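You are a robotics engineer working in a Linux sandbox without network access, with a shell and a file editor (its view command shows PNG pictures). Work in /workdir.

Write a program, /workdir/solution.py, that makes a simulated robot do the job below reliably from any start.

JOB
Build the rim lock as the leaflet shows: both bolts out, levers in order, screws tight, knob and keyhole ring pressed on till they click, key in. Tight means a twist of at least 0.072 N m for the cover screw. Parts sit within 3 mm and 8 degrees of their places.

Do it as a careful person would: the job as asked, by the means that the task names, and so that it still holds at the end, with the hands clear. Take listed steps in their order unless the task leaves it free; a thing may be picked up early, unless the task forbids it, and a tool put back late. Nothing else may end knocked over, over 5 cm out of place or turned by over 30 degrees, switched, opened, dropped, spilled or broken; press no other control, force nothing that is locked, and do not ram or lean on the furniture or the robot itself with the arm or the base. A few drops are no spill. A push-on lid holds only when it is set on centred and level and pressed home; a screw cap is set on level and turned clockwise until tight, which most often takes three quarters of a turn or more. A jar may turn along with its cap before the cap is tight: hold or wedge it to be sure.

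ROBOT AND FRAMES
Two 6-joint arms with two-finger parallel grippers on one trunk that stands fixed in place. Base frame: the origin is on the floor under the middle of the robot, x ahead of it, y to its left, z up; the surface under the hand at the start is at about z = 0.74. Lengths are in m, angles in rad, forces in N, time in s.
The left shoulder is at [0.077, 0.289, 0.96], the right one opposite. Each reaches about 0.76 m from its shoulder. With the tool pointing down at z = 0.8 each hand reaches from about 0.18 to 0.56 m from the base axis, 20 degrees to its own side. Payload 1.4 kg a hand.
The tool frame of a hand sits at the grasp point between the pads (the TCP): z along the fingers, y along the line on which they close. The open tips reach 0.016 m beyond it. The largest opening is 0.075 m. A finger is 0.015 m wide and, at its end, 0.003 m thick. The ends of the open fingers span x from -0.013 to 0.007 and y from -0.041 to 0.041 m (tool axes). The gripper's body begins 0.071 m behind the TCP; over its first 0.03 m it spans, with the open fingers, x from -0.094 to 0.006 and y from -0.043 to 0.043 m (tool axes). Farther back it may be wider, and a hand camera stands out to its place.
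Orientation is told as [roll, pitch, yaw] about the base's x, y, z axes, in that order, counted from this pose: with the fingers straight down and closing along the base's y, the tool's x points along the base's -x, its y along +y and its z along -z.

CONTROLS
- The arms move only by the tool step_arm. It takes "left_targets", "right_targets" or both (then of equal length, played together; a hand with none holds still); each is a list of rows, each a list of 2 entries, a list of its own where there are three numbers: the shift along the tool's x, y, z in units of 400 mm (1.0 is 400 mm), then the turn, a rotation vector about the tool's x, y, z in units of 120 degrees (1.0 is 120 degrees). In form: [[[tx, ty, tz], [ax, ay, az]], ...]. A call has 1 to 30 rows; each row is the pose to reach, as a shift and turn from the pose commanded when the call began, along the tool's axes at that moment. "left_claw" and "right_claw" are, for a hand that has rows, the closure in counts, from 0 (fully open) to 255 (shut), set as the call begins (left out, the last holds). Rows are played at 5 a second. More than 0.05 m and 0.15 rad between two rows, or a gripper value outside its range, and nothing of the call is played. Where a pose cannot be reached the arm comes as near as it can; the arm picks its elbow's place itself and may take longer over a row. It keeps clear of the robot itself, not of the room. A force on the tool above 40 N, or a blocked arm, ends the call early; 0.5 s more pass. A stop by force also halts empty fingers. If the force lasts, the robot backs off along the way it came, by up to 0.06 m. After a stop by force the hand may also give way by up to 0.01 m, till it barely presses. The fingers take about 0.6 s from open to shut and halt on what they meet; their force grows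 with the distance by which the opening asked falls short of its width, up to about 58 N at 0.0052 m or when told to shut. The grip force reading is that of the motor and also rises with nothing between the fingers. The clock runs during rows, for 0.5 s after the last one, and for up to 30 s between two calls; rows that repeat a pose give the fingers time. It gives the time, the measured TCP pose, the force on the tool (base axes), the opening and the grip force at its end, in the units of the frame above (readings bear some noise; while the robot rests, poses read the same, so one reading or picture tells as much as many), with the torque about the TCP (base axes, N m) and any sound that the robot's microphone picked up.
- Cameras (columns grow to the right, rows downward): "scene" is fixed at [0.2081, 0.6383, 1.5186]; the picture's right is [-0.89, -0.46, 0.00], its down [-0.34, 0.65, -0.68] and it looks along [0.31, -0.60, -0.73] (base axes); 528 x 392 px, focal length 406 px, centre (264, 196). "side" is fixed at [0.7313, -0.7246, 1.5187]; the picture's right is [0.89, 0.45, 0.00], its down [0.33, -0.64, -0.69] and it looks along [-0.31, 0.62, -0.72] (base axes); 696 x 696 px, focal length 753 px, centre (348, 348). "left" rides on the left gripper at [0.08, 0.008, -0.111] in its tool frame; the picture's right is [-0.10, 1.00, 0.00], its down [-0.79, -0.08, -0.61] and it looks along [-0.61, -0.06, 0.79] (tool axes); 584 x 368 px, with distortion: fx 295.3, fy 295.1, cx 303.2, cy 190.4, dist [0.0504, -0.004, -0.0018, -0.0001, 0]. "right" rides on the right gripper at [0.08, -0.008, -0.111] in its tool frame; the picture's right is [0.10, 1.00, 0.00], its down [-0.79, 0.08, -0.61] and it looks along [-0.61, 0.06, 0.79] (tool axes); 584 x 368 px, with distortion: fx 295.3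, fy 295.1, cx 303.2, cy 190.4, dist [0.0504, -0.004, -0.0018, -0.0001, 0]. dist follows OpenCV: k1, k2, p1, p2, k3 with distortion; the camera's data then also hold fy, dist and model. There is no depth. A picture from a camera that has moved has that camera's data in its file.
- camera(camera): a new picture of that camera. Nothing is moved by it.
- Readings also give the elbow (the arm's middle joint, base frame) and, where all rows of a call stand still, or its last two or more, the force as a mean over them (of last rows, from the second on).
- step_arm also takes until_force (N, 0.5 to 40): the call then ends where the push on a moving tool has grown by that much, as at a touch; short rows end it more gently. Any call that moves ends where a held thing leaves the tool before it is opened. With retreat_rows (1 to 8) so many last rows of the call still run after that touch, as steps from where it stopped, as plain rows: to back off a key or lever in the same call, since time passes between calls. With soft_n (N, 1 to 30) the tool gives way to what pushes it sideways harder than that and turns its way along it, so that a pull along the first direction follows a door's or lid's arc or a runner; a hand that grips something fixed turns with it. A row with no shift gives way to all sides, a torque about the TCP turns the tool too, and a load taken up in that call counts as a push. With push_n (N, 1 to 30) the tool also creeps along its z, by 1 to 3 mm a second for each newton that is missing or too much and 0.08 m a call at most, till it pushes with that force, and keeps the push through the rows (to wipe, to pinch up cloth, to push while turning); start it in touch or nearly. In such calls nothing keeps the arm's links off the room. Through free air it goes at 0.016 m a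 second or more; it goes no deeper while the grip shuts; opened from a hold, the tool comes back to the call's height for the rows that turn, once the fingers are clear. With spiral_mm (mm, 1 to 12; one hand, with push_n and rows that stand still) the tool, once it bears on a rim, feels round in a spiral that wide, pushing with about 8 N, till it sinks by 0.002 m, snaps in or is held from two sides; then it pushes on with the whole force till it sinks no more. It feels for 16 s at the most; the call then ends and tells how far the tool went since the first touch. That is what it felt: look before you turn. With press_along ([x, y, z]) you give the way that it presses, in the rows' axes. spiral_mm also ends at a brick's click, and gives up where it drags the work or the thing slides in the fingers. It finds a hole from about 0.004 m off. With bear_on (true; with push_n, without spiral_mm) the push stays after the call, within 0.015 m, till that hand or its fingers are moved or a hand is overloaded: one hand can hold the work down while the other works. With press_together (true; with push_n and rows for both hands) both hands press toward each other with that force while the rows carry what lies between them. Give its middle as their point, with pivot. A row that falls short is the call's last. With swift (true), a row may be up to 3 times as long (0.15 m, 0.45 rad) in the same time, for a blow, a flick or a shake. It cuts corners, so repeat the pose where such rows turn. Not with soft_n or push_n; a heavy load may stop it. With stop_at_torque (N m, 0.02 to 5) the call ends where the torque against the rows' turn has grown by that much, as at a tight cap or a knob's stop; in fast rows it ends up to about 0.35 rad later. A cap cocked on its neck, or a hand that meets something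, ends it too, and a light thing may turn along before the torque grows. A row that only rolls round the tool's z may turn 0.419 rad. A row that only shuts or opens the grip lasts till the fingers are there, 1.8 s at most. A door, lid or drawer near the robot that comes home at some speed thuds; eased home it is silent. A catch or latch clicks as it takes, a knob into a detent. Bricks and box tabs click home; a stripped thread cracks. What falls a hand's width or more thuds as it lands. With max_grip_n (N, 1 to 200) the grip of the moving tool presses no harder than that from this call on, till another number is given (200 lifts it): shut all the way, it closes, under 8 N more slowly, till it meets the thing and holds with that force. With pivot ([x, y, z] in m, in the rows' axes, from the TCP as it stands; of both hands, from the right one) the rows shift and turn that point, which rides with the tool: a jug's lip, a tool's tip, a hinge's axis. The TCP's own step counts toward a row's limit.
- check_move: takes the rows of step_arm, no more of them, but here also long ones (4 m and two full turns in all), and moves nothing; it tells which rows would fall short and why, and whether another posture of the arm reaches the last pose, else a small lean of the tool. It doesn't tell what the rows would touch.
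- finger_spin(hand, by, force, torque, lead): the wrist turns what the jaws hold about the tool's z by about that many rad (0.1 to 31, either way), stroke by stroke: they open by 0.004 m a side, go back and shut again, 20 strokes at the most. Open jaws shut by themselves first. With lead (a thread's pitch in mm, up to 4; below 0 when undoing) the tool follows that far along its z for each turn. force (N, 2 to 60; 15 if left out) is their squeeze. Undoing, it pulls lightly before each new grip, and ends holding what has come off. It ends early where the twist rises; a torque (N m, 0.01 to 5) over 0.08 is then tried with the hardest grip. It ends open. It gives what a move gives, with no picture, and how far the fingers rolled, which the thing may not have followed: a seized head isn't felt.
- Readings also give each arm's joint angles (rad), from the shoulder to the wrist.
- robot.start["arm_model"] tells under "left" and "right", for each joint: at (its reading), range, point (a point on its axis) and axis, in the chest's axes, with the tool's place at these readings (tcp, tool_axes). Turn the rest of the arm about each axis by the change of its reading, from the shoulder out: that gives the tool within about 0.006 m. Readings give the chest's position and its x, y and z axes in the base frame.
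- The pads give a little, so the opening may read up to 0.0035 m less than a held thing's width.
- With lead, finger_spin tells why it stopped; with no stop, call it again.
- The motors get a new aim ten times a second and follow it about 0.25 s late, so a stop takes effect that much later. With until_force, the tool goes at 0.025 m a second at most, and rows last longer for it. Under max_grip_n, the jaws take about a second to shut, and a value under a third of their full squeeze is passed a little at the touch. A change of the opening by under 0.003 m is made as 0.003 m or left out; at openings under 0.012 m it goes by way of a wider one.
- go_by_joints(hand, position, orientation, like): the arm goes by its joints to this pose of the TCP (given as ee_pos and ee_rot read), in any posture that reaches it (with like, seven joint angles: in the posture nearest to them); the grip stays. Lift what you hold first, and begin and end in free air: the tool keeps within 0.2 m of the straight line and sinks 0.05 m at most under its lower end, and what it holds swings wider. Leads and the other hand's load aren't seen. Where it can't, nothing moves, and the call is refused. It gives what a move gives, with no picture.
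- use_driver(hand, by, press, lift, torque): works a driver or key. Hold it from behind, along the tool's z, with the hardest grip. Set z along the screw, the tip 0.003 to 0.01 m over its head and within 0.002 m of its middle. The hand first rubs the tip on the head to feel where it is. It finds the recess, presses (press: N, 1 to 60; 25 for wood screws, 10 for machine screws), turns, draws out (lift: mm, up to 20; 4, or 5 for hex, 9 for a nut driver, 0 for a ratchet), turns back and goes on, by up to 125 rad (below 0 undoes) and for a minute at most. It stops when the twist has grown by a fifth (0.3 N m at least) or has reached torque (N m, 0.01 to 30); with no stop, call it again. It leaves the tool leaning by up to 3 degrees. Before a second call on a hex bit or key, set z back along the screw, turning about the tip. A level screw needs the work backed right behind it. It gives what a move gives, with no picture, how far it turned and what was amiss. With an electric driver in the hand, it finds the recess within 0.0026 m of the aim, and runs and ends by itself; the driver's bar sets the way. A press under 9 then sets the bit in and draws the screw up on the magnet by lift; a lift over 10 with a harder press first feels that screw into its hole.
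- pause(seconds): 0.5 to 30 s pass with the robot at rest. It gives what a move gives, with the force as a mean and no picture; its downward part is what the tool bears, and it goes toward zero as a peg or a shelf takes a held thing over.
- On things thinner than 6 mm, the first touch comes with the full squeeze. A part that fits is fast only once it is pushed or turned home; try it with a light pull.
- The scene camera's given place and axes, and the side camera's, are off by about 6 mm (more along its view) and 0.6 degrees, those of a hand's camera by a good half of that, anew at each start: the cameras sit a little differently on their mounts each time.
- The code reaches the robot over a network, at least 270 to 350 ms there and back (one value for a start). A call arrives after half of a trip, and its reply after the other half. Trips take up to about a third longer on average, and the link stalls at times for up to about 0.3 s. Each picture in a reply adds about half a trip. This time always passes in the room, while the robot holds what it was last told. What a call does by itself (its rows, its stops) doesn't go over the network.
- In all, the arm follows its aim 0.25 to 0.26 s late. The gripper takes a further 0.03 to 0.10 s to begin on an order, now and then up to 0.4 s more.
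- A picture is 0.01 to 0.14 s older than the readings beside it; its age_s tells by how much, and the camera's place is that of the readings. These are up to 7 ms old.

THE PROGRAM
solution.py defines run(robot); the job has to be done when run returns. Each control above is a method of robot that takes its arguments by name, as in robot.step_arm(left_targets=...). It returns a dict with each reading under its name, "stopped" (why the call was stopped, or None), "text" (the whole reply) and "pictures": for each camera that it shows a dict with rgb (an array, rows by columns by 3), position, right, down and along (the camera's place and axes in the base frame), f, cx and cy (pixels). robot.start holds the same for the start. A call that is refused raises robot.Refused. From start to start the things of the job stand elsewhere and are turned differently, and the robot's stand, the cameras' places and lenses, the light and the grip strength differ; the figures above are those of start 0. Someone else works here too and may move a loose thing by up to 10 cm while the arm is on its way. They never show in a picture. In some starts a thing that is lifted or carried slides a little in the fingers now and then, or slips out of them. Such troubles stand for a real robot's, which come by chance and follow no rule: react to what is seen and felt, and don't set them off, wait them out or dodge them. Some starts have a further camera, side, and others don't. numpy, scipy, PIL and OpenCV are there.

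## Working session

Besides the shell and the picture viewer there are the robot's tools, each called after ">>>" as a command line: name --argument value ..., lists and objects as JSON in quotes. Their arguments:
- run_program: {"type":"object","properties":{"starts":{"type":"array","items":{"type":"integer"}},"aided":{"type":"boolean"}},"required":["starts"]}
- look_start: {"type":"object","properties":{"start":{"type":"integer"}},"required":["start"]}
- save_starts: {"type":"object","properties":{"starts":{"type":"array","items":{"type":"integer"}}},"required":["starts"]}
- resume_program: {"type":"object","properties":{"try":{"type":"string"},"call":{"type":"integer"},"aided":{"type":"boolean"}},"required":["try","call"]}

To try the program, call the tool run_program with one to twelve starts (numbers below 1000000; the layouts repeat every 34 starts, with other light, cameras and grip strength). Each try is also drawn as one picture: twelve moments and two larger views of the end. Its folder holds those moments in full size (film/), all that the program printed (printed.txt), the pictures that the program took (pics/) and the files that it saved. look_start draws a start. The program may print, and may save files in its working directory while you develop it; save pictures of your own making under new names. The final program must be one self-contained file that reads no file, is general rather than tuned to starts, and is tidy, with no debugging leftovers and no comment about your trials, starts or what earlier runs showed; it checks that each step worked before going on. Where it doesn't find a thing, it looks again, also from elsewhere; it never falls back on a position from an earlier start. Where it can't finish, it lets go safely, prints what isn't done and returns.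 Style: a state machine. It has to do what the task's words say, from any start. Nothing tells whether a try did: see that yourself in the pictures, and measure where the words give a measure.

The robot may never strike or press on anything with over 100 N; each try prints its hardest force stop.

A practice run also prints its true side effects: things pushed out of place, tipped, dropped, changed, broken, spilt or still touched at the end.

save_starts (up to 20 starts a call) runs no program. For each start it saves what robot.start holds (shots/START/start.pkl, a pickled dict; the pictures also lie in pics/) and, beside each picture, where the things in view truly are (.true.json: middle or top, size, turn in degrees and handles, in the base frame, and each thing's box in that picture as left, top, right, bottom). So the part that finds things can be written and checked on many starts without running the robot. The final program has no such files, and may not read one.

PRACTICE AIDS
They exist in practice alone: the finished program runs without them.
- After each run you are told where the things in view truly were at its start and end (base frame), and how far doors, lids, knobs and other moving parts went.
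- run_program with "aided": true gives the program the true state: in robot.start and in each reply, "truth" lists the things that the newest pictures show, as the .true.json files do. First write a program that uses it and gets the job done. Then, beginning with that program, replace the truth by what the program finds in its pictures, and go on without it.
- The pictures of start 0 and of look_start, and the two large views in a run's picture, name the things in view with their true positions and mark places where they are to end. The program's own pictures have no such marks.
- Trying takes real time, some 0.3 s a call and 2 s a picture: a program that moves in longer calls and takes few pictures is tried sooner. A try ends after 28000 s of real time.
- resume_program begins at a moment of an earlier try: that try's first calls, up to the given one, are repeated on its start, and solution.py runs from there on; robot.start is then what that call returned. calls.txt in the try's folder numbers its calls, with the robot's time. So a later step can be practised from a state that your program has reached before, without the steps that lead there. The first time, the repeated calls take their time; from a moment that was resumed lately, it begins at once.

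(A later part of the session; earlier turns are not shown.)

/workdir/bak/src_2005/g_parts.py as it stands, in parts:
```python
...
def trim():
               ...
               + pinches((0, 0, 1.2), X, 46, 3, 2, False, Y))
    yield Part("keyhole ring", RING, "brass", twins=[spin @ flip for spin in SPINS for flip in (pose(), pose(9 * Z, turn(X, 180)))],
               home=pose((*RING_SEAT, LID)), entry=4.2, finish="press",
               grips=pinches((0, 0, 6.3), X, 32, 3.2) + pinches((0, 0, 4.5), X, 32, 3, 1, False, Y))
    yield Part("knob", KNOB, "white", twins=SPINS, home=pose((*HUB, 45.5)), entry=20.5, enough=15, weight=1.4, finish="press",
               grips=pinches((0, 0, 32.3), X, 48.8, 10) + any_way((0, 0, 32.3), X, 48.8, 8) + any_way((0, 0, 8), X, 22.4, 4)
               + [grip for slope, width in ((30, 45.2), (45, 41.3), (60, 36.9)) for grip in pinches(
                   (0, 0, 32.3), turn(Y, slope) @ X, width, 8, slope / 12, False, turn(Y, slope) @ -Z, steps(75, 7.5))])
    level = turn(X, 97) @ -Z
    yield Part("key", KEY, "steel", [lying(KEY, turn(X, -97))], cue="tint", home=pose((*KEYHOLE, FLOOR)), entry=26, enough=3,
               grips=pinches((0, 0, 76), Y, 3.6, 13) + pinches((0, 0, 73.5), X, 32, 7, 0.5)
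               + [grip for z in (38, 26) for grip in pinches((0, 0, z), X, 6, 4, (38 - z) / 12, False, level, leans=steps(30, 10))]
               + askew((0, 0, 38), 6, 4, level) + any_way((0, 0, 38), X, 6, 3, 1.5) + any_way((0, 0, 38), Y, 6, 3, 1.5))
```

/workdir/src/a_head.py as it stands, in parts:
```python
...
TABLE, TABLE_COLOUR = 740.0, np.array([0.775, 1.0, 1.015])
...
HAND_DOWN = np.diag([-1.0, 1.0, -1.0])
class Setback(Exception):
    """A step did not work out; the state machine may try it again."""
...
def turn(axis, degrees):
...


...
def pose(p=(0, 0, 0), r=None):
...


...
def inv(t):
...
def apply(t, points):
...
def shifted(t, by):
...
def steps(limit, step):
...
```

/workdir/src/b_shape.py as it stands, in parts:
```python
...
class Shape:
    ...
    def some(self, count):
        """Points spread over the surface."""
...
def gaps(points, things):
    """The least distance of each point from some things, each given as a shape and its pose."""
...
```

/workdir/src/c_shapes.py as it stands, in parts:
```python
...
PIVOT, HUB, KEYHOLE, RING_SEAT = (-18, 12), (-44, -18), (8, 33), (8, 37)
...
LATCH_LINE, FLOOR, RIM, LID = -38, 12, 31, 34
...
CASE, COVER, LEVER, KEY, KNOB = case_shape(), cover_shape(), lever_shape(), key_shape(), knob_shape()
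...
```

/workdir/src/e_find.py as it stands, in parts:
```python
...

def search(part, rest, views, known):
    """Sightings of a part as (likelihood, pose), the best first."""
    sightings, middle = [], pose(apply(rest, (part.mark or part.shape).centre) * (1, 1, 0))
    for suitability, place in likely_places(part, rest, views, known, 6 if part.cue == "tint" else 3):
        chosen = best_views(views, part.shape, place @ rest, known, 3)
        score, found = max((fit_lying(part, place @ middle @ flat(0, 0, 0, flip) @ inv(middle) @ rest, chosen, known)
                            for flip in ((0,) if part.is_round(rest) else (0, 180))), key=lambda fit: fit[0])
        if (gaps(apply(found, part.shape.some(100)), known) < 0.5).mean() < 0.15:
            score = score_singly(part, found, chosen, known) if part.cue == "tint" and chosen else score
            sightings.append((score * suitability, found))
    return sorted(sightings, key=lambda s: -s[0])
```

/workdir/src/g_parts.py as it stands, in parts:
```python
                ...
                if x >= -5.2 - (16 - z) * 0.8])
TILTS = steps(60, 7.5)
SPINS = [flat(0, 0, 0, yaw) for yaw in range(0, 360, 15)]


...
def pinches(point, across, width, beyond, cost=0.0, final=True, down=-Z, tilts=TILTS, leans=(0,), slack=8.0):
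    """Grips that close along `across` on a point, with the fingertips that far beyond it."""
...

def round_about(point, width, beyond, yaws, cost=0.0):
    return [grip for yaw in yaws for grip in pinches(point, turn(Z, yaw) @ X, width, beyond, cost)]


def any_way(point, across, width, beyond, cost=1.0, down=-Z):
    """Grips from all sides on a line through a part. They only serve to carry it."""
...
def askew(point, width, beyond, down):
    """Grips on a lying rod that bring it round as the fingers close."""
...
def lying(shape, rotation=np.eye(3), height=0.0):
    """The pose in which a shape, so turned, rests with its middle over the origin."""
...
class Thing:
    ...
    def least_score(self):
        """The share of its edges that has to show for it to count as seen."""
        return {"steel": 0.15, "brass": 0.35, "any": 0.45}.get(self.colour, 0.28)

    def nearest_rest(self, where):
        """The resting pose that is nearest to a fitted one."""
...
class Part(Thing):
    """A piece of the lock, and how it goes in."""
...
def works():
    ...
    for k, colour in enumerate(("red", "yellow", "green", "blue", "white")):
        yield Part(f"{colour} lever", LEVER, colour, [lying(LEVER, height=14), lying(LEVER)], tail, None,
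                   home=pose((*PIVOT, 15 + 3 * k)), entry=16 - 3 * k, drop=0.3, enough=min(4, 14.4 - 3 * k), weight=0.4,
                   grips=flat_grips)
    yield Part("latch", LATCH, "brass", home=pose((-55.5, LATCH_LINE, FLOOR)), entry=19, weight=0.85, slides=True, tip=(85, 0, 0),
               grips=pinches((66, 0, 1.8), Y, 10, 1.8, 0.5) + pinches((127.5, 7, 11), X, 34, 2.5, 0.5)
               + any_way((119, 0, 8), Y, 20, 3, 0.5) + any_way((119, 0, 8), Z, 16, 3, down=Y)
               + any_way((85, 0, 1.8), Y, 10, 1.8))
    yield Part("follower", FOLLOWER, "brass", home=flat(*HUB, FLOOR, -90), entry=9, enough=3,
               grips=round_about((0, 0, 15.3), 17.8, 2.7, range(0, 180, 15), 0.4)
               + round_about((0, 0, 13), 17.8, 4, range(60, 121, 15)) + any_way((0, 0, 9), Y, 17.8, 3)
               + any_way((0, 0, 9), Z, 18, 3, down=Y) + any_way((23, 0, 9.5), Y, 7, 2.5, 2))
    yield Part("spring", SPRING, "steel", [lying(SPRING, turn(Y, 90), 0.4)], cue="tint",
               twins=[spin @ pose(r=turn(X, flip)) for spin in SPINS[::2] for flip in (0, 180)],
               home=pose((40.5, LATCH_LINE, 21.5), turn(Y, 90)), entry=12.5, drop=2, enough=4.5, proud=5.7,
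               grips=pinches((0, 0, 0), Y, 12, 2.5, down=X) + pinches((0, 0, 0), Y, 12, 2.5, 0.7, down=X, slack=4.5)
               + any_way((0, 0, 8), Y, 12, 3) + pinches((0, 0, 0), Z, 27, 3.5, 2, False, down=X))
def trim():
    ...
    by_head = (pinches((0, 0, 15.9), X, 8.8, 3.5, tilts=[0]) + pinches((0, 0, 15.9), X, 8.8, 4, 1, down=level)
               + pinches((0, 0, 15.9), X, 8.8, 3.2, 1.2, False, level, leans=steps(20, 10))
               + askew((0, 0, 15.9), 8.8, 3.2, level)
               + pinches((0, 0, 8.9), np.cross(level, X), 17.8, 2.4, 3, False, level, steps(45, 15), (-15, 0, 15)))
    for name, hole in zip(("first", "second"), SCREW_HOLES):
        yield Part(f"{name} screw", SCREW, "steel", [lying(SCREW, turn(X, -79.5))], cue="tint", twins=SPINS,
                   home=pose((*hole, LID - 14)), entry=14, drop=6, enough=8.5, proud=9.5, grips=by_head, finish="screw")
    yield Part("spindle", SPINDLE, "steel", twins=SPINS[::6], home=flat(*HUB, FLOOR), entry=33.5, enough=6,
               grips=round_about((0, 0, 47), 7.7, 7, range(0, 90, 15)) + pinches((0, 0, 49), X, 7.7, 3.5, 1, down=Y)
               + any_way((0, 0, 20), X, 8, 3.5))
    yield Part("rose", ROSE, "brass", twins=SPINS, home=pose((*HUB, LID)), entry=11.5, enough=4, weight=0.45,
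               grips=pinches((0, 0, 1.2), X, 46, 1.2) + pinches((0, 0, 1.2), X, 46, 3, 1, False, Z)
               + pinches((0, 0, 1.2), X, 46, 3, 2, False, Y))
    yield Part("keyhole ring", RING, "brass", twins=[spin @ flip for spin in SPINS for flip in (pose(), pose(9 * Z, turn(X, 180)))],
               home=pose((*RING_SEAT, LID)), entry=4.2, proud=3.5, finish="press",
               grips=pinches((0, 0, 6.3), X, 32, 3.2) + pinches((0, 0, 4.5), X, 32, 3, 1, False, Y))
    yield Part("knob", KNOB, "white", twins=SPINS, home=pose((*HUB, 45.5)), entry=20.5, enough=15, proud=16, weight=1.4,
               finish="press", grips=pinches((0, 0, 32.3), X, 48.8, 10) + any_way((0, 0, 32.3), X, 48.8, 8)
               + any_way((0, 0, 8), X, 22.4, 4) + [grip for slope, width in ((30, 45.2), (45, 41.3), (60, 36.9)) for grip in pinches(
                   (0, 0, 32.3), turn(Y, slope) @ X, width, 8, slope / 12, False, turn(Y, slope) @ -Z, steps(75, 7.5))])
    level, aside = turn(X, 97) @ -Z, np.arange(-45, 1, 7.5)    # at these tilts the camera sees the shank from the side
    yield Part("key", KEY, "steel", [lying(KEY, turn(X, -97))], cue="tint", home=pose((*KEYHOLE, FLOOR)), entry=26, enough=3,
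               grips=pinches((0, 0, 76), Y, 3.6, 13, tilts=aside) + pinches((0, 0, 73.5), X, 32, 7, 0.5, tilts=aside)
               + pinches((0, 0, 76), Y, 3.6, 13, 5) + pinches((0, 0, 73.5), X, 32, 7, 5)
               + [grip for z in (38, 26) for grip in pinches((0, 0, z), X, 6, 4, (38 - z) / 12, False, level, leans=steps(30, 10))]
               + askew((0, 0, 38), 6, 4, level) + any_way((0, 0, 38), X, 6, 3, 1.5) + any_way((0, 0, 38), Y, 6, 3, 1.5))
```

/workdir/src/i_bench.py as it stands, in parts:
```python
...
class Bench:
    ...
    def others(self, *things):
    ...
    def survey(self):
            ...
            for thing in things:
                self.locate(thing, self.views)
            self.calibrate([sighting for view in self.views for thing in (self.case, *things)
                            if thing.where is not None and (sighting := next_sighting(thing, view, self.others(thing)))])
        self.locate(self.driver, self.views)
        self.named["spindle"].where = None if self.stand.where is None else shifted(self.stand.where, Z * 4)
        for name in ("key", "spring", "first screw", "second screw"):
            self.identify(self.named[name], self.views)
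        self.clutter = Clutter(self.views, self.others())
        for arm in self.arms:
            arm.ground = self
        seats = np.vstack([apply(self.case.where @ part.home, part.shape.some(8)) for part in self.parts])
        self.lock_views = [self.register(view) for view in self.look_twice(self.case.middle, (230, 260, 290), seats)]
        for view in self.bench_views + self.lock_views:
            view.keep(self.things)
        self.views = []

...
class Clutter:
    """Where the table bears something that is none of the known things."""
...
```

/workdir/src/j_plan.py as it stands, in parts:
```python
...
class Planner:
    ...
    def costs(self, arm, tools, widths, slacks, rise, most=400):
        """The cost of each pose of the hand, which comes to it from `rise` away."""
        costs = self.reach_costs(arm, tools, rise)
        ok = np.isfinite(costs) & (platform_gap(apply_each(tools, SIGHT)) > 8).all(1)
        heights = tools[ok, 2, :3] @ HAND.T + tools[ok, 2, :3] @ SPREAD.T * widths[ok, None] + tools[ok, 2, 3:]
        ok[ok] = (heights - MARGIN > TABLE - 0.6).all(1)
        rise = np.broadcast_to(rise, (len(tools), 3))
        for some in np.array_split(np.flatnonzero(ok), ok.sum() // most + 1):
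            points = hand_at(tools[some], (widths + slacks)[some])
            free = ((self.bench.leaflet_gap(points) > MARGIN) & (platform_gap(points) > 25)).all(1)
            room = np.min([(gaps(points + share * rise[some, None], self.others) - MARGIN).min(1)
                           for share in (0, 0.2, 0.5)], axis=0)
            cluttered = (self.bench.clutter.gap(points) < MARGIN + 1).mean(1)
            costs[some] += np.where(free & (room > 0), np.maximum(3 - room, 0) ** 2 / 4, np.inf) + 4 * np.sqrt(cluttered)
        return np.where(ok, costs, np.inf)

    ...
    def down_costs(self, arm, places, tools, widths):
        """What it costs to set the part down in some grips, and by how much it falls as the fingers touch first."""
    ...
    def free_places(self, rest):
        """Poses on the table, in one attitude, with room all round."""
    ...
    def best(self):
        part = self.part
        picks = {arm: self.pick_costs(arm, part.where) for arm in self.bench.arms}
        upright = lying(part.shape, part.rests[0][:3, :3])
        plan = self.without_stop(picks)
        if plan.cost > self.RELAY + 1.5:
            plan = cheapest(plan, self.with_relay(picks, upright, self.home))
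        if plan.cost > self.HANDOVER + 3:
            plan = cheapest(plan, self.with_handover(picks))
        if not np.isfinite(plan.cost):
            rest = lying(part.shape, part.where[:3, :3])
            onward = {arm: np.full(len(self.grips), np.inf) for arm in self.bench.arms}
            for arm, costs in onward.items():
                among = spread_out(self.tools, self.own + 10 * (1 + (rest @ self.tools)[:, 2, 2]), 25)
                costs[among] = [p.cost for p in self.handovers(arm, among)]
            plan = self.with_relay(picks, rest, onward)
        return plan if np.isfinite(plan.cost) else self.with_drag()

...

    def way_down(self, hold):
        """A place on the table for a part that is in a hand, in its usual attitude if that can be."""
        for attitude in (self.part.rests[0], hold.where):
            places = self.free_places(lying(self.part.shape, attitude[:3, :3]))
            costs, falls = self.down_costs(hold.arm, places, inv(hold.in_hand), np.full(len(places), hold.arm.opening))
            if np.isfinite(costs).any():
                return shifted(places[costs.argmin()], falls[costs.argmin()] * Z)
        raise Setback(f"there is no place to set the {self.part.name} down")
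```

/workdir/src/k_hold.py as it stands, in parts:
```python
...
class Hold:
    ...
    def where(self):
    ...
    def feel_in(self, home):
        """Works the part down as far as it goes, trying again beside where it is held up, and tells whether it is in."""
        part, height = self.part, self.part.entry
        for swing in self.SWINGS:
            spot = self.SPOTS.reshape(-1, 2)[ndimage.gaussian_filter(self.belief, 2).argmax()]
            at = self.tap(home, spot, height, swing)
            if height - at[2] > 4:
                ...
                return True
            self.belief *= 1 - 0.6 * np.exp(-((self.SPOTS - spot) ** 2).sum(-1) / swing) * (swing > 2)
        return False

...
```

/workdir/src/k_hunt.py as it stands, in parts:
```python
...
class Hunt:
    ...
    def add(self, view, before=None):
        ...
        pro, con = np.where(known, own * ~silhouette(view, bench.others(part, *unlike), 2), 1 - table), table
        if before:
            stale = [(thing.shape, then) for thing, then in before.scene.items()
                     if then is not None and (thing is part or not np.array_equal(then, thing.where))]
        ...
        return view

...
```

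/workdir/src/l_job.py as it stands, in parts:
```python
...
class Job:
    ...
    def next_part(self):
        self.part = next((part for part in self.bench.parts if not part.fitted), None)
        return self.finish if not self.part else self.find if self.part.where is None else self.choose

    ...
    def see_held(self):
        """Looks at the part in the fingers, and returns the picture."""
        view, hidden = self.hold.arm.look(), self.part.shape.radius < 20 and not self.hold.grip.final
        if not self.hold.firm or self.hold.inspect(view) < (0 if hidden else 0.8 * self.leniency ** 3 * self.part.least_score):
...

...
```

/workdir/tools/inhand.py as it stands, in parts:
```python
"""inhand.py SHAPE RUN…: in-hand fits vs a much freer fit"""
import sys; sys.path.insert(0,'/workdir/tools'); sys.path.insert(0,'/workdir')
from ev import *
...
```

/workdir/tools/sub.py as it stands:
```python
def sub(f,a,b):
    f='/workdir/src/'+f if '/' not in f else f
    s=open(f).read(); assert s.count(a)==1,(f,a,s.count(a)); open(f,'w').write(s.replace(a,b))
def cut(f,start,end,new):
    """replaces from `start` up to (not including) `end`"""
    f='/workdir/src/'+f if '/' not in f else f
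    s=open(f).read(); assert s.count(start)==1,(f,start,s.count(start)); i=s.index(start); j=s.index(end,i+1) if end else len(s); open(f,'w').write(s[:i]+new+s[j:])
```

```bash
cd /workdir && cat dev/wrap.py; cat tools/mk.py; cat src/a_head.py
```

```text
# ================================================================ development wrapper
import zlib, pickle, time, io, os, traceback
VERBOSE = False
class Tap:
    def __init__(s, robot, calls=0): s.r, s.start, s.calls, s.t, s.last = robot, robot.start, calls, 0.0, None
    def __getattr__(s, name):
        def call(**kw):
            out = getattr(s.r, name)(**kw); s.calls += 1; s.t = out.get('time', s.t); s.last = out
            odd = [l for l in out.get('text', '').split('\n') if l and not l.startswith(('left_', 'right_', 'chest', 'time', 'stops so far', 'left joints allow', 'right joints allow'))]
            if odd and name != 'camera': say('   <%s %s> %s' % (name, {k: v for k, v in kw.items() if 'targets' not in k and k != 'press_along'}, ' | '.join(odd)[:500]), {k: out[k] for k in out if 'sound' in k})
            return out
        return call
_LOG = open('log.txt', 'w'); _EV = open('events.pkl', 'wb'); _TAP = [None]; _JOB = [None]; _N = [0]
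def say(*a):
    t = _TAP[0]; print('%4d %6.1f' % (t.calls, t.t), *a, file=_LOG, flush=True)
def f1(v): return '[' + ' '.join('%.1f' % x for x in v) + ']'
def tw(t): return f1(t[:3]) + f1(np.degrees(t[3:]))
def _name(shape): return next((k for k, v in globals().items() if v is shape), None)
def _rec(v): return dict(vid=v.vid, origin=getattr(v, 'origin', None), picture=dict(v.picture, rgb=None), camera=v.camera, side=v.arm.side, opening=v.opening, mount=v.arm.mount, reading=v.reading)
def _vid(v):
    pickle.dump(('view', _rec(v)), _EV); return v.vid
_look = Arm.look
def look(self):
    v = _look(self); v.vid, v.opening = _TAP[0].calls, self.opening; return v
Arm.look = look
_scene = lambda d: {t.name: w for t, w in d.items()}
_add, _examine, _convincing, _suspects = Hunt.add, Hunt.examine, Hunt.convincing, Hunt.suspects
def add(self, view, before=None):
    pickle.dump(('add', self.part.name, _vid(view), before and _vid(before), before and _scene(before.scene), {t.name: t.where for t in self.bench.things}, _TAP[0].calls), _EV); _EV.flush()
    self.views = getattr(self, 'views', []) + [view.vid]
    return _add(self, view, before)
def examine(self, spot):
    say('   EXAMINE', f1(spot)); self.fits = []; r = _examine(self, spot)
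    pickle.dump(('examine', self.part.name, list(getattr(self, 'views', [])), spot, self.part.where, self.fits, _TAP[0].calls), _EV); _EV.flush()
    say('   fits', ' '.join('%.2f' % s for s, _ in self.fits), 'views', getattr(self, 'views', [])[-8:], '->', r, r and (f1(self.part.middle), 'tumbled' * self.part.tumbled, 'up', np.round(self.part.where[2, :3], 2))); return r
_hfit = Hunt.fit
def hfit(self, views, guess):
    r = _hfit(self, views, guess); self.fits.append(r); return r
def convincing(self, score, agreement):
    say('   CONVINCING', self.part.name, 'score %.2f agreement %.2f' % (score, agreement)); return _convincing(self, score, agreement)
def suspects(self, last):
    r = _suspects(self, last); say('   suspects', *[f1(s[:2]) for s in r[:6]], 'last', f1(last)); return r
Hunt.add, Hunt.examine, Hunt.convincing, Hunt.suspects, Hunt.fit = add, examine, convincing, suspects, hfit
_step = Job.step
def step(self, state):
    def traced():
        try: return state()
        except Exception as e:
            say('SETBACK', state.__name__, self.part and self.part.name, repr(e) if isinstance(e, Setback) else traceback.format_exc()); raise
    traced.__name__ = state.__name__
    return _step(self, traced)
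Job.step = step
_press = Arm.press
def press(self):
    t = self.tool; _press(self); say('    pressed', self.clicked, tw(twist_between(t, self.tool, 10 * Z)))
Arm.press = press
_tp = Arm.try_play
def try_play(self, aims, **k):
    r = _tp(self, aims, **k); F = np.array(self.reply[self.side + '_wrist_force'])
    if np.linalg.norm(F) > 12: say('      force', f1(F))
    return r
Arm.try_play = try_play
def _fit(kind, views, shape, others, guess, found, score):
    ids = [_vid(v) for v in views]
    pickle.dump(('fit', kind, ids, _name(shape), [(_name(s), w) for s, w in others], guess, found, score, _TAP[0].calls), _EV); _EV.flush()
    say('   %s v%s %s score %.2f moved %s' % (kind, ids, _name(shape), score, tw(twist_between(guess, found, shape.centre))))
_track = track
def track(match, guess, *a, **k):
    s, f = _track(match, guess, *a, **k); _fit('track', match.views, match.shape, match.others, guess, f, s); return s, f
_ease = Arm.ease
def ease(self, target, *onward, **k):
    _ease(self, target, *onward, **k); say('      ease', 'onward' * bool(onward), tw(twist_between((target, *onward)[-1], self.tool, TIPS)))
Arm.ease = ease
_land = Arm.land
def land(self, target, *a):
    c = _TAP[0].calls; _land(self, target, *a); say('    landed in', _TAP[0].calls - c, tw(twist_between(target, self.tool, 16 * Z)), a[2:] and a[2])
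Arm.land = land
_tap, _push, _feel, _line = Hold.tap, Hold.push, Hold.feel_in, Hold.line_up
def tap(self, home, spot, rim, swing):
    r = _tap(self, home, spot, rim, swing); say('     tap', f1(spot), 'rim %.1f swing %.1f' % (rim, swing), '->', f1(r)); return r
def push(self, home, start):
    r = _push(self, home, start); say('     push ->', f1(r)); return r
def feel_in(self, home):
    c = _TAP[0].calls; r = _feel(self, home); say('    FEEL', self.part.name, r, 'calls', _TAP[0].calls - c, tw(twist_between(home, self.where, self.part.tip))); return r
def line_up(self, home):
    c = _TAP[0].calls; _line(self, home); say('    lined up in', _TAP[0].calls - c, f1(self.offset(home) @ home[:3, :3]))
Hold.tap, Hold.push, Hold.feel_in, Hold.line_up = tap, push, feel_in, line_up
_travel = Arm.travel
def travel(self, target):
    t = _TAP[0].t; _travel(self, target); say('    travel %s %.1f s' % (self.side, _TAP[0].t - t), tw(twist_between(target, self.tool, (0, 0, 0))))
Arm.travel = travel
_so = Arm.set_opening
def set_opening(self, width, *a):
    t = self.tool; _so(self, width, *a); say('    opening %s %.1f -> %.1f' % (self.side, width, self.opening), 'tool went', f1((self.tool - t)[:3, 3]))
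Arm.set_opening = set_opening
_cb = colour_balance
def colour_balance(rgb): return np.ones(3, np.float32) if rgb is None else _cb(rgb)
KEEP = ('where', 'tumbled', 'fitted', 'failed_grips', 'fast')
def snapshot(job, state):
    b = job.bench; things = b.things
    d = dict(start=dict(_TAP[0].start), state=state.__name__, part=job.part and job.part.name, calls=_TAP[0].calls,
             arms=[{k: v for k, v in vars(a).items() if k not in ('robot', 'linkage', 'reply', 'ground')} for a in b.arms],
             things={t.name: {k: getattr(t, k) for k in KEEP if hasattr(t, k)} for t in things},
             bench={k: v for k, v in vars(b).items() if k in ('rounds',)}, clutter=b.clutter and vars(b.clutter))
    if d['clutter'] and not os.path.exists('clutter.pkl'): pickle.dump({k: v if k == 'low' else np.clip(v, 0, 40).astype(np.int8) for k, v in d['clutter'].items()}, open('clutter.pkl', 'wb'))
    d['clutter'] = bool(d['clutter']); d['job'] = dict(last_seen=job.last_seen, setbacks=job.setbacks)
    d['refs'] = {k: [dict(_rec(v), scene=_scene(v.scene)) for v in getattr(b, k)] for k in ('bench_views', 'lock_views')}
    d['start']['pictures'] = {k: dict(p, rgb=None) for k, p in d['start']['pictures'].items()}
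    grip = lambda g: g and vars(g); side = lambda a: a and b.arms.index(a)
    if job.plan: p = job.plan; d['plan'] = (p.cost, side(p.arm), grip(p.grip), p.stop, side(p.taker), grip(p.taker_grip), p.drag)
    if job.hold: h = job.hold; d['hold'] = (side(h.arm), grip(h.grip), {k: v for k, v in vars(h).items() if k not in ('bench', 'arm', 'part', 'grip')})
    os.makedirs('snap', exist_ok=True); pickle.dump(d, open('snap/%d.pkl' % d['calls'], 'wb'))
    if d['state'] == 'fasten': pickle.dump(d, open('snap/%d.fasten' % d['calls'], 'wb'))
def restore(d, tap):
    tap.start, tap.calls = d['start'], d['calls']; job = Job(tap); b = job.bench
    for a, v in zip(b.arms, d['arms']): vars(a).update(v)
    for t in b.things: vars(t).update(d["things"].get(t.name, {}))
    vars(b).update(d['bench'])
    if d['clutter']: b.clutter = Clutter.__new__(Clutter); vars(b.clutter).update(d['clutter'])
    for a in b.arms:
        if b.clutter: a.ground = b
    vars(job).update(d.get('job', {}))
    for k, recs in d.get('refs', {}).items():
        for r in recs:
            v = View(dict(r['picture'], rgb=cv2.imdecode(r['jpg'], 1)), r['camera']); v.arm = next(a for a in b.arms if a.side == r['side'])
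            v.balance = v.arm.balance; v.vid, v.origin, v.opening, v.reading, v.shapes = r['vid'], r['origin'], r['opening'], r['reading'], hand_shapes(r['opening'])
            v.hand = [(s, inv(v.arm.mount) @ w) for s, w in v.shapes]; v.scene = {t: r["scene"].get(t.name) for t in b.things}; getattr(b, k).append(v)
    b.views = list(b.bench_views)
    job.part = d['part'] and b.named[d['part']]
    grip = lambda g: g and Grip(**{'slack': 8.0, **g}); arm = lambda k: None if k is None else b.arms[k]
    if 'plan' in d: p = d['plan']; job.plan = Plan(p[0], arm(p[1]), grip(p[2]), p[3], arm(p[4]), grip(p[5]), *p[6:])
    if 'hold' in d:
        h = job.hold = Hold.__new__(Hold); h.bench, h.arm, h.part, h.grip = b, arm(d['hold'][0]), job.part, grip(d['hold'][1]); vars(h).update(d['hold'][2])
    return job, getattr(job, d['state'])
def run(robot):
    tap = _TAP[0] = Tap(robot); Tap.Refused = robot.Refused; t0 = time.time()
    if RESUME: job, state = restore(pickle.loads(zlib.decompress(__import__('base64').b85decode(RESUME))), tap)
    else: job = Job(tap); state = job.survey
    _JOB[0] = job
    if START_STATE: state = getattr(job, START_STATE)
    while state:
        snapshot(job, state); name = state.__name__
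        if STOP(job, name): break
        say('==', name, job.part and job.part.name, '(real %.0f s, cpu %.0f s, %d MB)' % (time.time() - t0, time.process_time(), __import__('resource').getrusage(0).ru_maxrss // 1024))
        try:
            state = job.step(state) if hasattr(job, 'step') else state()
        except Exception as e:
            say(traceback.format_exc()); print('EXC', name, job.part and job.part.name, repr(e)); break
        if name == 'choose' and job.plan and job.plan.arm:
            p = job.plan; tilt = lambda T: '%.0f°' % np.degrees(np.arccos(-T[2, 2]))
            say('   plan', p.arm.side, 'cost %.1f' % p.cost, 'width', p.grip.width, 'at', f1(job.part.middle), 'tilt', tilt(job.part.where @ p.grip.tool), 'drag ' + f1(p.drag) if p.drag is not None else 'handover' if p.taker else 'relay to ' + f1(p.stop[:3, 3]) if p.stop is not None else 'direct')
    print('calls', tap.calls, 'sim %.0f' % tap.t, 'real %.0f' % (time.time() - t0), 'fitted', sum(p.fitted for p in job.bench.parts))
#!/usr/bin/env python3
"""mk.py [--resume RUN CALL] [--stop EXPR] [--state NAME] [--extra FILE] [--final]: builds solution.py"""
import argparse,glob,pickle,zlib,base64,cv2,os
from picfile import picfile
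p=argparse.ArgumentParser(); p.add_argument('--resume',nargs=2); p.add_argument('--stop',default='False'); p.add_argument('--state'); p.add_argument('--extra'); p.add_argument('--final',action='store_true'); a=p.parse_args()
s=''.join(open(f).read() for f in sorted(glob.glob('/workdir/src/*.py')))
if not a.final:
    s=s.replace('\ndef run(robot):','\ndef final_run(robot):')+open('/workdir/dev/wrap.py').read(); blob=None
    if a.resume:
        run=a.resume[0]; d=pickle.load(open('/workdir/runs/%s/snap/%s.pkl'%tuple(a.resume),'rb'))
        if d['clutter'] is True: d['clutter']=__import__('oldclutter').upgrade(pickle.load(open(f'/workdir/runs/{run}/clutter.pkl','rb')))
        for recs in d.get('refs',{}).values():
            for r in recs:
                r['origin']=r['origin'] or run
                r['jpg']=cv2.imencode('.jpg',cv2.imread(picfile(r['origin'],r['vid']))[:,:,::-1].copy(),[cv2.IMWRITE_JPEG_QUALITY,95,cv2.IMWRITE_JPEG_SAMPLING_FACTOR,cv2.IMWRITE_JPEG_SAMPLING_FACTOR_444])[1]
        blob=base64.b85encode(zlib.compress(pickle.dumps(d)))
    s+='RESUME = %r\nSTART_STATE = %r\nSTOP = lambda job, state: %s\n'%(blob,a.state,a.stop)
    if a.extra: s+=open(a.extra).read()
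compile(s,'solution.py','exec'); open('/workdir/solution.py','w').write(s); print(len(s))
"""Builds the rim lock with two arms, guided by the hand cameras.

Lengths are in millimetres and poses are 4x4 matrices in the robot's base frame.
"""
import functools
import itertools
import re
from dataclasses import dataclass, field

import cv2
import numpy as np
from scipy import ndimage
from scipy.spatial import ConvexHull
from scipy.spatial.transform import Rotation

TABLE, TABLE_COLOUR = 740.0, np.array([0.775, 1.0, 1.015])
X, Y, Z = np.eye(3)
HAND_DOWN = np.diag([-1.0, 1.0, -1.0])


class Setback(Exception):
    """A step did not work out; the state machine may try it again."""


# ---------------------------------------------------------------- poses

def unit(v):
    return v / (np.linalg.norm(v, axis=-1, keepdims=True) + 1e-12)


def rot(vector):
    return Rotation.from_rotvec(vector).as_matrix()


def turn(axis, degrees):
    return rot(np.asarray(axis) * np.radians(degrees))


def rotvec(matrix):
    return Rotation.from_matrix(matrix).as_rotvec()


def pose(p=(0, 0, 0), r=None):
    t = np.eye(4)
    t[:3, 3] = p
    if r is not None:
        t[:3, :3] = r
    return t


def flat(x, y, z, yaw=0.0):
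    return pose((x, y, z), turn(Z, yaw))


def inv(t):
    return pose(-t[:3, :3].T @ t[:3, 3], t[:3, :3].T)


def apply(t, points):
    return np.asarray(points) @ t[:3, :3].T + t[:3, 3]


def apply_each(poses, points):
    return points @ np.swapaxes(poses[..., :3, :3], -1, -2) + poses[..., None, :3, 3]


def shifted(t, by):
    return pose(t[:3, 3] + by, t[:3, :3])


def nudged(t, twist, about):
    """Shifts t by twist[:3] and turns it by twist[3:] round the point `about`."""
    r = rot(twist[3:])
    return pose(about + twist[:3] + r @ (t[:3, 3] - about), r @ t[:3, :3])


def twist_between(a, b, point):
    """The shift of a point of a thing, and its turn, as it goes from pose a to pose b."""
    return np.r_[apply(b, point) - apply(a, point), rotvec(b[:3, :3] @ a[:3, :3].T)]


def angle_between(a, b):
    return np.degrees(np.linalg.norm(rotvec(a[:3, :3] @ b[:3, :3].T)))


def heading(v):
    return np.degrees(np.arctan2(v[1], v[0]))


def steps(limit, step):
    return np.arange(-int(limit / step), int(limit / step) + 1) * step


def sigmas(shift, degrees):
    return np.r_[np.ones(3) * shift, np.radians(np.ones(3) * degrees)]
```

```bash
cd /workdir && export OMP_NUM_THREADS=1 && (timeout 500 python3 tools/plans.py $(seq 0 16) > /tmp/plans_before_a.txt 2>&1 &  timeout 500 python3 tools/plans.py $(seq 17 33) > /tmp/plans_before_b.txt 2>&1; wait); cat /tmp/plans_before_a.txt /tmp/plans_before_b.txt | cut -c1-230
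```

```text
0 dea:r2 red:r2 yel:r1 gre:l4 blu:r2 whi:r1 lat:r3 fol:r1 spr:r1 cov:r1 fir:lR7 sec:rR7 spi:l3 ros:l5 kno:l3 key:lH7 7s
1 dea:l2 red:l3 yel:r2 gre:lR9 blu:l3 whi:r2 lat:r5 fol:r1 spr:r2 cov:r1 fir:rR9 sec:lR8 spi:l2 ros:r2 kno:l3 key:lH7 7s
2 dea:rR4 red:l2 yel:r1 gre:l4 blu:l2 whi:r2 lat:r2 fol:r1 spr:r2 cov:r1 fir:l3 sec:lR8 spi:l2 ros:l4 kno:l2 key:lH7 7s
3 dea:r1 red:r2 yel:r1 gre:l4 blu:r2 whi:r1 lat:r3 fol:r1 spr:r1 cov:r1 fir:lR7 sec:l3 spi:r2 ros:r2 kno:l3 key:rH9 6s
4 dea:r4 red:l1 yel:r1 gre:l2 blu:l1 whi:r1 lat:l3 fol:r2 spr:r2 cov:r2 fir:l4 sec:r3 spi:l1 ros:l3 kno:l1 key:lH7 6s
5 dea:r1 red:l3 yel:r1 gre:lR9 blu:l2 whi:r2 lat:r3 fol:r1 spr:r2 cov:r3 fir:lR7 sec:lR7 spi:l2 ros:l5 kno:l3 key:rH10 8s
6 dea:r1 red:l4 yel:r1 gre:lR9 blu:r2 whi:r1 lat:r2 fol:r1 spr:r1 cov:r2 fir:lR8 sec:lR13 spi:r2 ros:lR6 kno:r2 key:rH8 7s
7 dea:l2 red:r2 yel:r1 gre:l4 blu:r2 whi:r1 lat:r3 fol:r1 spr:r1 cov:r2 fir:r3 sec:l4 spi:l2 ros:l4 kno:l3 key:rH9 5s
8 dea:l1 red:l1 yel:l1 gre:lR9 blu:l1 whi:l1 lat:r5 fol:r1 spr:l2 cov:r3 fir:l3 sec:l3 spi:l1 ros:l2 kno:l2 key:lH7 6s
9 dea:r4 red:l2 yel:r2 gre:lR9 blu:l3 whi:r2 lat:r3 fol:r1 cov:r1 fir:rR9 sec:l3 spi:l2 ros:r2 key:r1 kno:l3 key:lH7 6s
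10 dea:l2 red:l2 yel:r2 gre:lR9 blu:l3 whi:r2 lat:r2 fol:r4 spr:r3 cov:r2 fir:l4 sec:lR10 spi:l2 ros:l4 kno:l2 key:lH7 6s
11 dea:r1 red:l3 yel:r1 gre:lR9 blu:r3 whi:r2 lat:r3 fol:r1 spr:r1 cov:r1 fir:lR8 sec:r3 spi:r2 ros:l5 kno:r1 key:rH10 6s
12 dea:r1 red:r4 yel:r1 gre:rR10 blu:r2 whi:r1 lat:r3 fol:r1 spr:r2 cov:r1 fir:r3 sec:l4 spi:lR5 ros:r3 kno:lR4 key:lH7 5s
13 dea:l1 red:l3 yel:l2 gre:lR10 blu:l2 whi:l2 lat:rR6 fol:r2 spr:l2 cov:r4 fir:lR8 sec:l4 spi:l1 ros:l2 kno:l2 key:lH8 6s
14 dea:lR4 red:l1 yel:l1 gre:l2 blu:l1 whi:l1 lat:r3 fol:r3 spr:r2 cov:r1 fir:lR8 sec:l3 spi:l1 ros:l3 kno:l1 key:rH8 6s
15 dea:r1 red:l1 yel:r1 gre:l3 blu:l2 whi:r2 lat:r3 fol:r1 spr:r1 cov:r1 fir:lR7 sec:rR8 spi:l2 ros:l3 kno:l2 key:lH7 6s
16 dea:l2 red:l1 yel:l1 gre:l3 blu:l1 whi:l1 lat:l3 fol:r1 spr:l2 cov:r1 fir:lR8 sec:l3 spi:l1 ros:l3 kno:l1 key:lH7 6s
17 dea:lR5 red:r2 yel:r1 gre:l3 blu:r1 whi:r1 lat:r2 fol:r1 spr:r5 cov:r1 fir:lR7 sec:l4 spi:r2 ros:l4 kno:r1 key:lH7 7s
18 dea:r1 red:r2 yel:r1 gre:rR8 blu:r2 whi:r1 lat:r3 fol:r1 spr:rD[25.  0.]2 cov:r1 fir:r3 sec:lR13 spi:r4 ros:r5 kno:lR4 key:lH8 8s
19 dea:r1 red:r1 yel:r1 gre:r2 blu:r1 whi:r1 lat:r3 fol:r1 spr:r1 cov:r1 fir:r3 sec:l4 spi:r2 ros:r2 kno:l4 key:lH7 5s
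20 dea:r2 red:l1 yel:l1 gre:l1 blu:l1 whi:l1 lat:lR6 fol:r3 spr:l2 cov:r1 fir:lR7 sec:l3 spi:l1 ros:l4 kno:l1 key:lH11 7s
  knob [749.  62. 764.] right own 8952 reach 0 0 table 0 leaflet 0 free 0 home 816 best leeway -57.3
  knob [749.  62. 764.] left own 8952 reach 114 114 table 12 leaflet 0 free 0 home 144 best leeway 14.8
21 dea:r1 red:r1 yel:r1 gre:r2 blu:r1 whi:r1 lat:r3 fol:r0 spr:r1 cov:r2 fir:lR7 spi:r2 ros:r4 key:r0 kno:XXX key:lH8 8s
22 dea:l1 red:l3 yel:l2 gre:lR10 blu:l2 whi:l2 lat:r3 fol:r1 spr:r2 cov:r1 fir:l3 sec:l3 spi:l2 ros:l3 kno:l3 key:lH7 5s
23 dea:r2 red:l4 yel:r2 gre:l4 blu:r3 whi:r2 lat:r4 fol:r1 spr:r2 cov:r1 fir:lR8 sec:lR9 spi:l3 ros:lD[-48.  27.]5 kno:l3 key:lH7 7s
24 dea:r1 red:r1 yel:r1 gre:l2 blu:r1 whi:r1 lat:r2 fol:r1 spr:r1 cov:r2 fir:l4 sec:lR7 spi:l1 ros:r2 kno:l1 key:lH8 7s
25 dea:l1 red:l1 yel:l1 gre:l3 blu:l1 whi:l1 lat:l4 fol:r1 spr:r2 cov:r1 fir:l4 sec:lR8 spi:l1 ros:l3 kno:l1 key:lH7 6s
26 dea:rR5 red:r2 yel:r1 gre:lR9 blu:r2 whi:r1 lat:r3 fol:r1 spr:r1 cov:r1 fir:lR8 sec:lR7 spi:r4 ros:r2 kno:r2 key:lH7 7s
27 dea:r2 red:l2 yel:r1 gre:l3 blu:l2 whi:r2 lat:r5 fol:r1 spr:r2 cov:r4 fir:lR9 sec:r3 spi:l2 ros:l4 kno:l3 key:lH7 6s
28 dea:l2 red:lR9 yel:r2 gre:lR10 blu:l3 whi:r3 lat:r3 fol:r1 spr:r4 cov:r2 fir:rR13 sec:lR7 spi:l3 ros:lD[-90.   0.]6 kno:l3 key:lH7 7s
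29 dea:r2 red:l3 yel:l3 gre:lR9 blu:l3 whi:l3 lat:r5 fol:l3 spr:r1 cov:r4 fir:lR9 sec:l3 spi:l3 ros:l5 kno:r1 key:lH8 7s
30 dea:r1 red:l4 yel:r2 gre:lR10 blu:l3 whi:r2 lat:r5 fol:r1 spr:r2 cov:r1 fir:lR8 sec:l3 spi:l3 ros:lD[-55.   0.]4 kno:l3 key:lH7 6s
31 dea:l2 red:l1 yel:l1 gre:l2 blu:l1 whi:l1 lat:r2 fol:r1 spr:l1 cov:r3 fir:lR7 sec:l3 spi:l1 ros:l2 kno:l1 key:lH10 6s
32 dea:l1 red:l1 yel:l1 gre:l1 blu:l1 whi:l1 lat:lR5 fol:r1 cov:r1 fir:l3 sec:lR7 spi:l1 ros:l2 key:r1 kno:l1 key:rH7 8s
33 dea:lR5 red:l2 yel:r1 gre:l4 blu:l2 whi:r2 lat:r2 fol:r1 spr:r2 cov:r1 fir:r3 sec:r3 spi:l2 ros:l3 kno:l2 key:lH7 5s
```

```bash
cd /workdir && cat > /tmp/e1.py <<'EOF'
import sys; sys.path.insert(0,'/workdir/tools')
from sub import *
# 1 spindle
sub('g_parts.py','''def round_about(point, width, beyond, yaws, cost=0.0):
    return [grip for yaw in yaws for grip in pinches(point, turn(Z, yaw) @ X, width, beyond, cost)]''',
'''def round_about(point, width, beyond, yaws, cost=0.0, tilts=TILTS):
    return [grip for yaw in yaws for grip in pinches(point, turn(Z, yaw) @ X, width, beyond, cost, tilts=tilts)]''')
sub('g_parts.py','''TILTS = steps(60, 7.5)
''','''TILTS = steps(60, 7.5)
ASIDE = np.arange(-45, 1, 7.5)    # at these tilts the camera sees a rod in the fingers from its side
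''')
sub('g_parts.py','''               grips=round_about((0, 0, 47), 7.7, 7, range(0, 90, 15)) + pinches((0, 0, 49), X, 7.7, 3.5, 1, down=Y)
               + any_way((0, 0, 20), X, 8, 3.5))''',
'''               grips=round_about((0, 0, 47), 7.7, 7, range(0, 90, 15), tilts=ASIDE)
               + round_about((0, 0, 47), 7.7, 7, range(0, 90, 15), 0.5, [7.5])
               + pinches((0, 0, 49), X, 7.7, 3.5, 1, down=Y) + any_way((0, 0, 20), X, 8, 3.5))''')
# 2 key
cut('g_parts.py','''    level, aside = turn(X, 97) @ -Z''',None,'''    level = turn(X, 97) @ -Z
    yield Part("key", KEY, "steel", [lying(KEY, turn(X, -97))], cue="tint", home=pose((*KEYHOLE, FLOOR)), entry=26, enough=9,
               grips=pinches((0, 0, 76), Y, 3.6, 13, tilts=ASIDE) + pinches((0, 0, 73.5), X, 32, 7, 3, tilts=ASIDE)
               + pinches((0, 0, 76), Y, 3.6, 13, 5) + pinches((0, 0, 73.5), X, 32, 7, 8)
               + pinches((0, 0, 38), X, 6, 4, 0, False, level, leans=steps(30, 10))
               + pinches((0, 0, 26), X, 6, 4, 1, False, level, leans=steps(30, 10))
               + askew((0, 0, 38), 6, 4, level) + any_way((0, 0, 38), X, 6, 3, 1.5) + any_way((0, 0, 38), Y, 6, 3, 1.5))
''')
# 3 least score
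sub('g_parts.py','''        return {"steel": 0.15, "brass": 0.35, "any": 0.45}.get(self.colour, 0.28)''',
'''        return {"steel": 0.15 if self.shape.radius < 20 else 0.25, "brass": 0.35, "any": 0.45}.get(self.colour, 0.28)''')
sub('l_job.py','''self.part.shape.radius < 20 and not self.hold.grip.final''','''self.part.colour == "steel" and not self.hold.grip.final''')
EOF
python3 /tmp/e1.py; grep -n "least_score" src/*.py; python3 - <<'EOF'
import sys; sys.path.insert(0,'/workdir/tools')
from snap import *
for n in ('SCREW','SPRING','SPINDLE','KEY','RING','FOLLOWER'): print(n, globals()[n].radius)
EOF
cat tools/snap.py | head -60
```

```text
src/g_parts.py:88:    def least_score(self):
src/i_bench.py:149:            if found and found[0][0] > 0.4 * thing.least_score:
src/i_bench.py:156:        thing.where, thing.tumbled = where if likelihood > thing.least_score / 2 else None, False
src/i_bench.py:164:            if self.locate(part, views) > 0.5 * part.least_score + 0.12:
src/k_hunt.py:134:        least = self.part.least_score
src/l_job.py:53:        if score > self.leniency * part.least_score:
src/l_job.py:105:        if not self.hold.firm or self.hold.inspect(view) < (0 if hidden else 0.8 * self.leniency ** 3 * self.part.least_score):
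SCREW 10.859558002055149
SPRING 15.651517498313062
SPINDLE 27.586228448267445
KEY 45.668589058442265
RING 23.070543990118654
FOLLOWER 23.626521115052043
from layouts import *
def load_snap(run,call):
    d=pickle.load(open(f'/workdir/runs/{run}/snap/{call}.pkl','rb')); r=R(); r.start=d['start']; job=Job(r); b=job.bench
    for a,v in zip(b.arms,d['arms']): vars(a).update(v)
    for t in b.things: vars(t).update(d["things"].get(t.name,{}))
    if d['clutter'] is True: d['clutter']=__import__('oldclutter').upgrade(pickle.load(open(f'/workdir/runs/{run}/clutter.pkl','rb')))
    if d['clutter']: b.clutter=Clutter.__new__(Clutter); vars(b.clutter).update(d['clutter'])
    for a in b.arms:
        if b.clutter: a.ground=b
    job.d=d; return job
def why(B,p):
    P=Planner(B,p)
    for arm in B.arms:
        T=p.where@P.tools; rise=30*way_in(T); ok=np.isfinite(P.own); n0=ok.sum(); l0=arm.leeway(T); l1=arm.leeway(moved(T,rise))
        ok0=ok&(l0>2); ok&=np.isfinite(P.reach_costs(arm,T,rise)); pts=hand_at(T,P.widths+P.slacks)
        ok2=ok&((pts[...,2]-MARGIN).min(1)>TABLE-.5); ok3=ok2&(B.clutter.leaflet_gap(pts)>MARGIN).all(1)&(platform_gap(pts)>25).all(1); c=P.pick_costs(arm,p.where)
        print(' ',p.name,p.middle.round(),arm.side,'own',n0,'reach',ok0.sum(),ok.sum(),'table',ok2.sum(),'leaflet',ok3.sum(),'free',np.isfinite(c).sum(),'home',np.isfinite(P.home[arm]).sum(),'best leeway %.1f'%np.where(np.isfinite(P.own),l0,-9).max())
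```

```bash
cd /workdir && cat > /tmp/e2.py <<'EOF'
import sys; sys.path.insert(0,'/workdir/tools')
from sub import *
# 4 leaning things
sub('e_find.py','''def search(part, rest, views, known):''','''def sunk_share(shape, where, things):
    """The share of a shape that would lie within some other things."""
    return (gaps(apply(where, shape.some(100)), things) < 0.5).mean()


def search(part, rest, views, known):''')
sub('e_find.py','''        if (gaps(apply(found, part.shape.some(100)), known) < 0.5).mean() < 0.15:''','''        if sunk_share(part.shape, found, known) < (0.4 if part.cue == "tint" else 0.15):''')
sub('i_bench.py','''        thing.where, thing.tumbled = where if likelihood > thing.least_score / 2 else None, False
''','''        thing.where = where if likelihood > thing.least_score / 2 else None
        thing.tumbled = thing.where is not None and thing.cue == "tint" and sunk_share(thing.shape, where, self.others(thing)) > 0.02
''')
sub('l_job.py','''        return self.finish if not self.part else self.find if self.part.where is None else self.choose''',
'''        if not self.part:
            return self.finish
        return self.find if self.part.where is None or self.part.tumbled else self.choose''')
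sub('k_hunt.py','''        if before:
            stale''','''        if before and before.scene[part] is not None:
            stale''')
sub('i_bench.py','''        self.clutter = Clutter(self.views, self.others())''','''        self.clutter = Clutter(self.views, self.others(self.named["cover"]))    # what the cover lies on stays behind''')
# 5 way down
sub('j_plan.py','''        upright = lying(part.shape, part.rests[0][:3, :3])
''','''        upright = lying(part.shape, part.nearest_rest(part.where)[:3, :3])
''')
cut('j_plan.py','''    def way_down(self, hold):''',None,'''    def way_down(self, hold):
        """A place on the table for a part that is in a hand, in its usual attitude if that can be."""
        shape = self.part.shape
        hanging = lying(shape, HAND_DOWN @ hold.in_hand[:3, :3], TABLE)
        for attitude in (self.part.nearest_rest(hanging), hanging, hold.where):
            places = self.free_places(lying(shape, attitude[:3, :3]))
            costs, falls = self.down_costs(hold.arm, places, inv(hold.in_hand), np.full(len(places), hold.arm.opening))
            if np.isfinite(costs).any():
                return shifted(places[costs.argmin()], falls[costs.argmin()] * Z)
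        raise Setback(f"there is no place to set the {self.part.name} down")
''')
# 6 follower
sub('g_parts.py','''entry=9, enough=3,''','''entry=9, enough=1,''')
sub('k_hold.py','''(swing > 2)
        return False''','''(swing > 2)
        return height < part.proud''')
# 7 dips
sub('j_plan.py','''            costs[some] += np.where(free & (room > 0), np.maximum(3 - room, 0) ** 2 / 4, np.inf) + 4 * np.sqrt(cluttered)
''','''            dip = np.maximum(TABLE - points[..., 2].min(1), 0)
            costs[some] += (np.where(free & (room > 0), np.maximum(3 - room, 0) ** 2 / 4, np.inf)
                            + 4 * np.sqrt(cluttered) + (dip / 1.5) ** 2)
''')
EOF
python3 /tmp/e2.py; grep -n "proud\|enough" src/*.py | cut -c1-200
```

```text
src/g_parts.py:131:    enough: float = 2.5         # up to this far above its home it may be let go
src/g_parts.py:132:    proud: float = 2.2          # up to this far above its home it counts as being in, if not yet fast
src/g_parts.py:145:        return np.hypot(*shift[:2]) < 2.4 and -2.5 < shift[2] < self.proud and self.apart(home, self.where)[1] < 6.5
src/g_parts.py:172:                   home=pose((*PIVOT, 15 + 3 * k)), entry=16 - 3 * k, drop=0.3, enough=min(4, 14.4 - 3 * k), weight=0.4,
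src/g_parts.py:178:    yield Part("follower", FOLLOWER, "brass", home=flat(*HUB, FLOOR, -90), entry=9, enough=1,
src/g_parts.py:184:               home=pose((40.5, LATCH_LINE, 21.5), turn(Y, 90)), entry=12.5, drop=2, enough=4.5, proud=5.7,
src/g_parts.py:192:               enough=2, weight=2.9, tip=(-46, 0, 0),
src/g_parts.py:201:                   home=pose((*hole, LID - 14)), entry=14, drop=6, enough=8.5, proud=9.5, grips=by_head, finish="screw")
src/g_parts.py:202:    yield Part("spindle", SPINDLE, "steel", twins=SPINS[::6], home=flat(*HUB, FLOOR), entry=33.5, enough=6,
src/g_parts.py:206:    yield Part("rose", ROSE, "brass", twins=SPINS, home=pose((*HUB, LID)), entry=11.5, enough=4, weight=0.45,
src/g_parts.py:210:               home=pose((*RING_SEAT, LID)), entry=4.2, proud=3.5, finish="press",
src/g_parts.py:212:    yield Part("knob", KNOB, "white", twins=SPINS, home=pose((*HUB, 45.5)), entry=20.5, enough=15, proud=16, weight=1.4,
src/g_parts.py:217:    yield Part("key", KEY, "steel", [lying(KEY, turn(X, -97))], cue="tint", home=pose((*KEYHOLE, FLOOR)), entry=26, enough=9,
src/k_hold.py:128:            if (height := at[2]) < part.enough:
src/k_hold.py:131:        return height < part.proud
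```

```bash
cd /workdir && ls runs | tail -30; grep -n "SCREW\|CONVINCING\|finger_spin\|== " runs/045_start131/log.txt | cut -c1-260 | tail -30
```

```text
039_start105
040_start114
040_start115
040_start116
040_start117
040_start118
040_start119
040_start120
040_start121
040_start122
040_start123
044_start119
044_start120
044_start123
044_start125
044_start126
044_start127
044_start128
044_start130
044_start131
044_start132
045_start131
046_start119
046_start120
046_start123
046_start125
046_start126
046_start130
046_start132
046_start133
199: 933 2403.9 == press_home keyhole ring (real 1671 s, cpu 14 s)
211: 947 2433.8 == check keyhole ring (real 1729 s, cpu 15 s)
218: 954 2445.9    CONVINCING keyhole ring score 0.82 agreement 0.94
219: 954 2445.9 == next_part keyhole ring (real 1736 s, cpu 16 s)
220: 954 2445.9 == choose knob (real 1736 s, cpu 16 s)
222: 954 2445.9 == pick knob (real 1737 s, cpu 17 s)
233: 970 2483.7 == fit knob (real 1759 s, cpu 18 s)
271:1005 2615.1 == fasten knob (real 2228 s, cpu 19 s)
272:1005 2615.1 == press_home knob (real 2228 s, cpu 19 s)
284:1019 2643.9 == check knob (real 2316 s, cpu 21 s)
291:1027 2663.8    CONVINCING knob score 0.57 agreement 0.96
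292:1027 2663.8 == next_part knob (real 2331 s, cpu 22 s)
293:1027 2663.8 == choose key (real 2331 s, cpu 22 s)
295:1027 2663.8 == pick key (real 2332 s, cpu 22 s)
311:1046 2707.6 == hand_over key (real 2369 s, cpu 23 s)
328:1068 2760.1 == fit key (real 2424 s, cpu 24 s)
369:1103 2903.0 == recover key (real 3040 s, cpu 25 s)
370:1104 2904.8 == put_back key (real 3050 s, cpu 25 s)
371:1104 2904.8 == set_down key (real 3050 s, cpu 26 s)
376:1111 2922.7 == find key (real 3076 s, cpu 26 s)
384:1126 2966.6    CONVINCING key score 0.72 agreement 0.64
386:1126 2966.6 == choose key (real 3110 s, cpu 30 s)
388:1126 2966.6 == pick key (real 3111 s, cpu 31 s)
401:1144 3015.0 == hand_over key (real 3147 s, cpu 31 s)
418:1165 3063.2 == fit key (real 3199 s, cpu 32 s)
433:1180 3106.6 == fasten key (real 3316 s, cpu 33 s)
434:1180 3106.6 == check key (real 3316 s, cpu 33 s)
441:1188 3125.3    CONVINCING key score 0.51 agreement 0.47
442:1188 3125.3 == next_part key (real 3331 s, cpu 34 s)
443:1188 3125.3 == finish None (real 3331 s, cpu 34 s)
```

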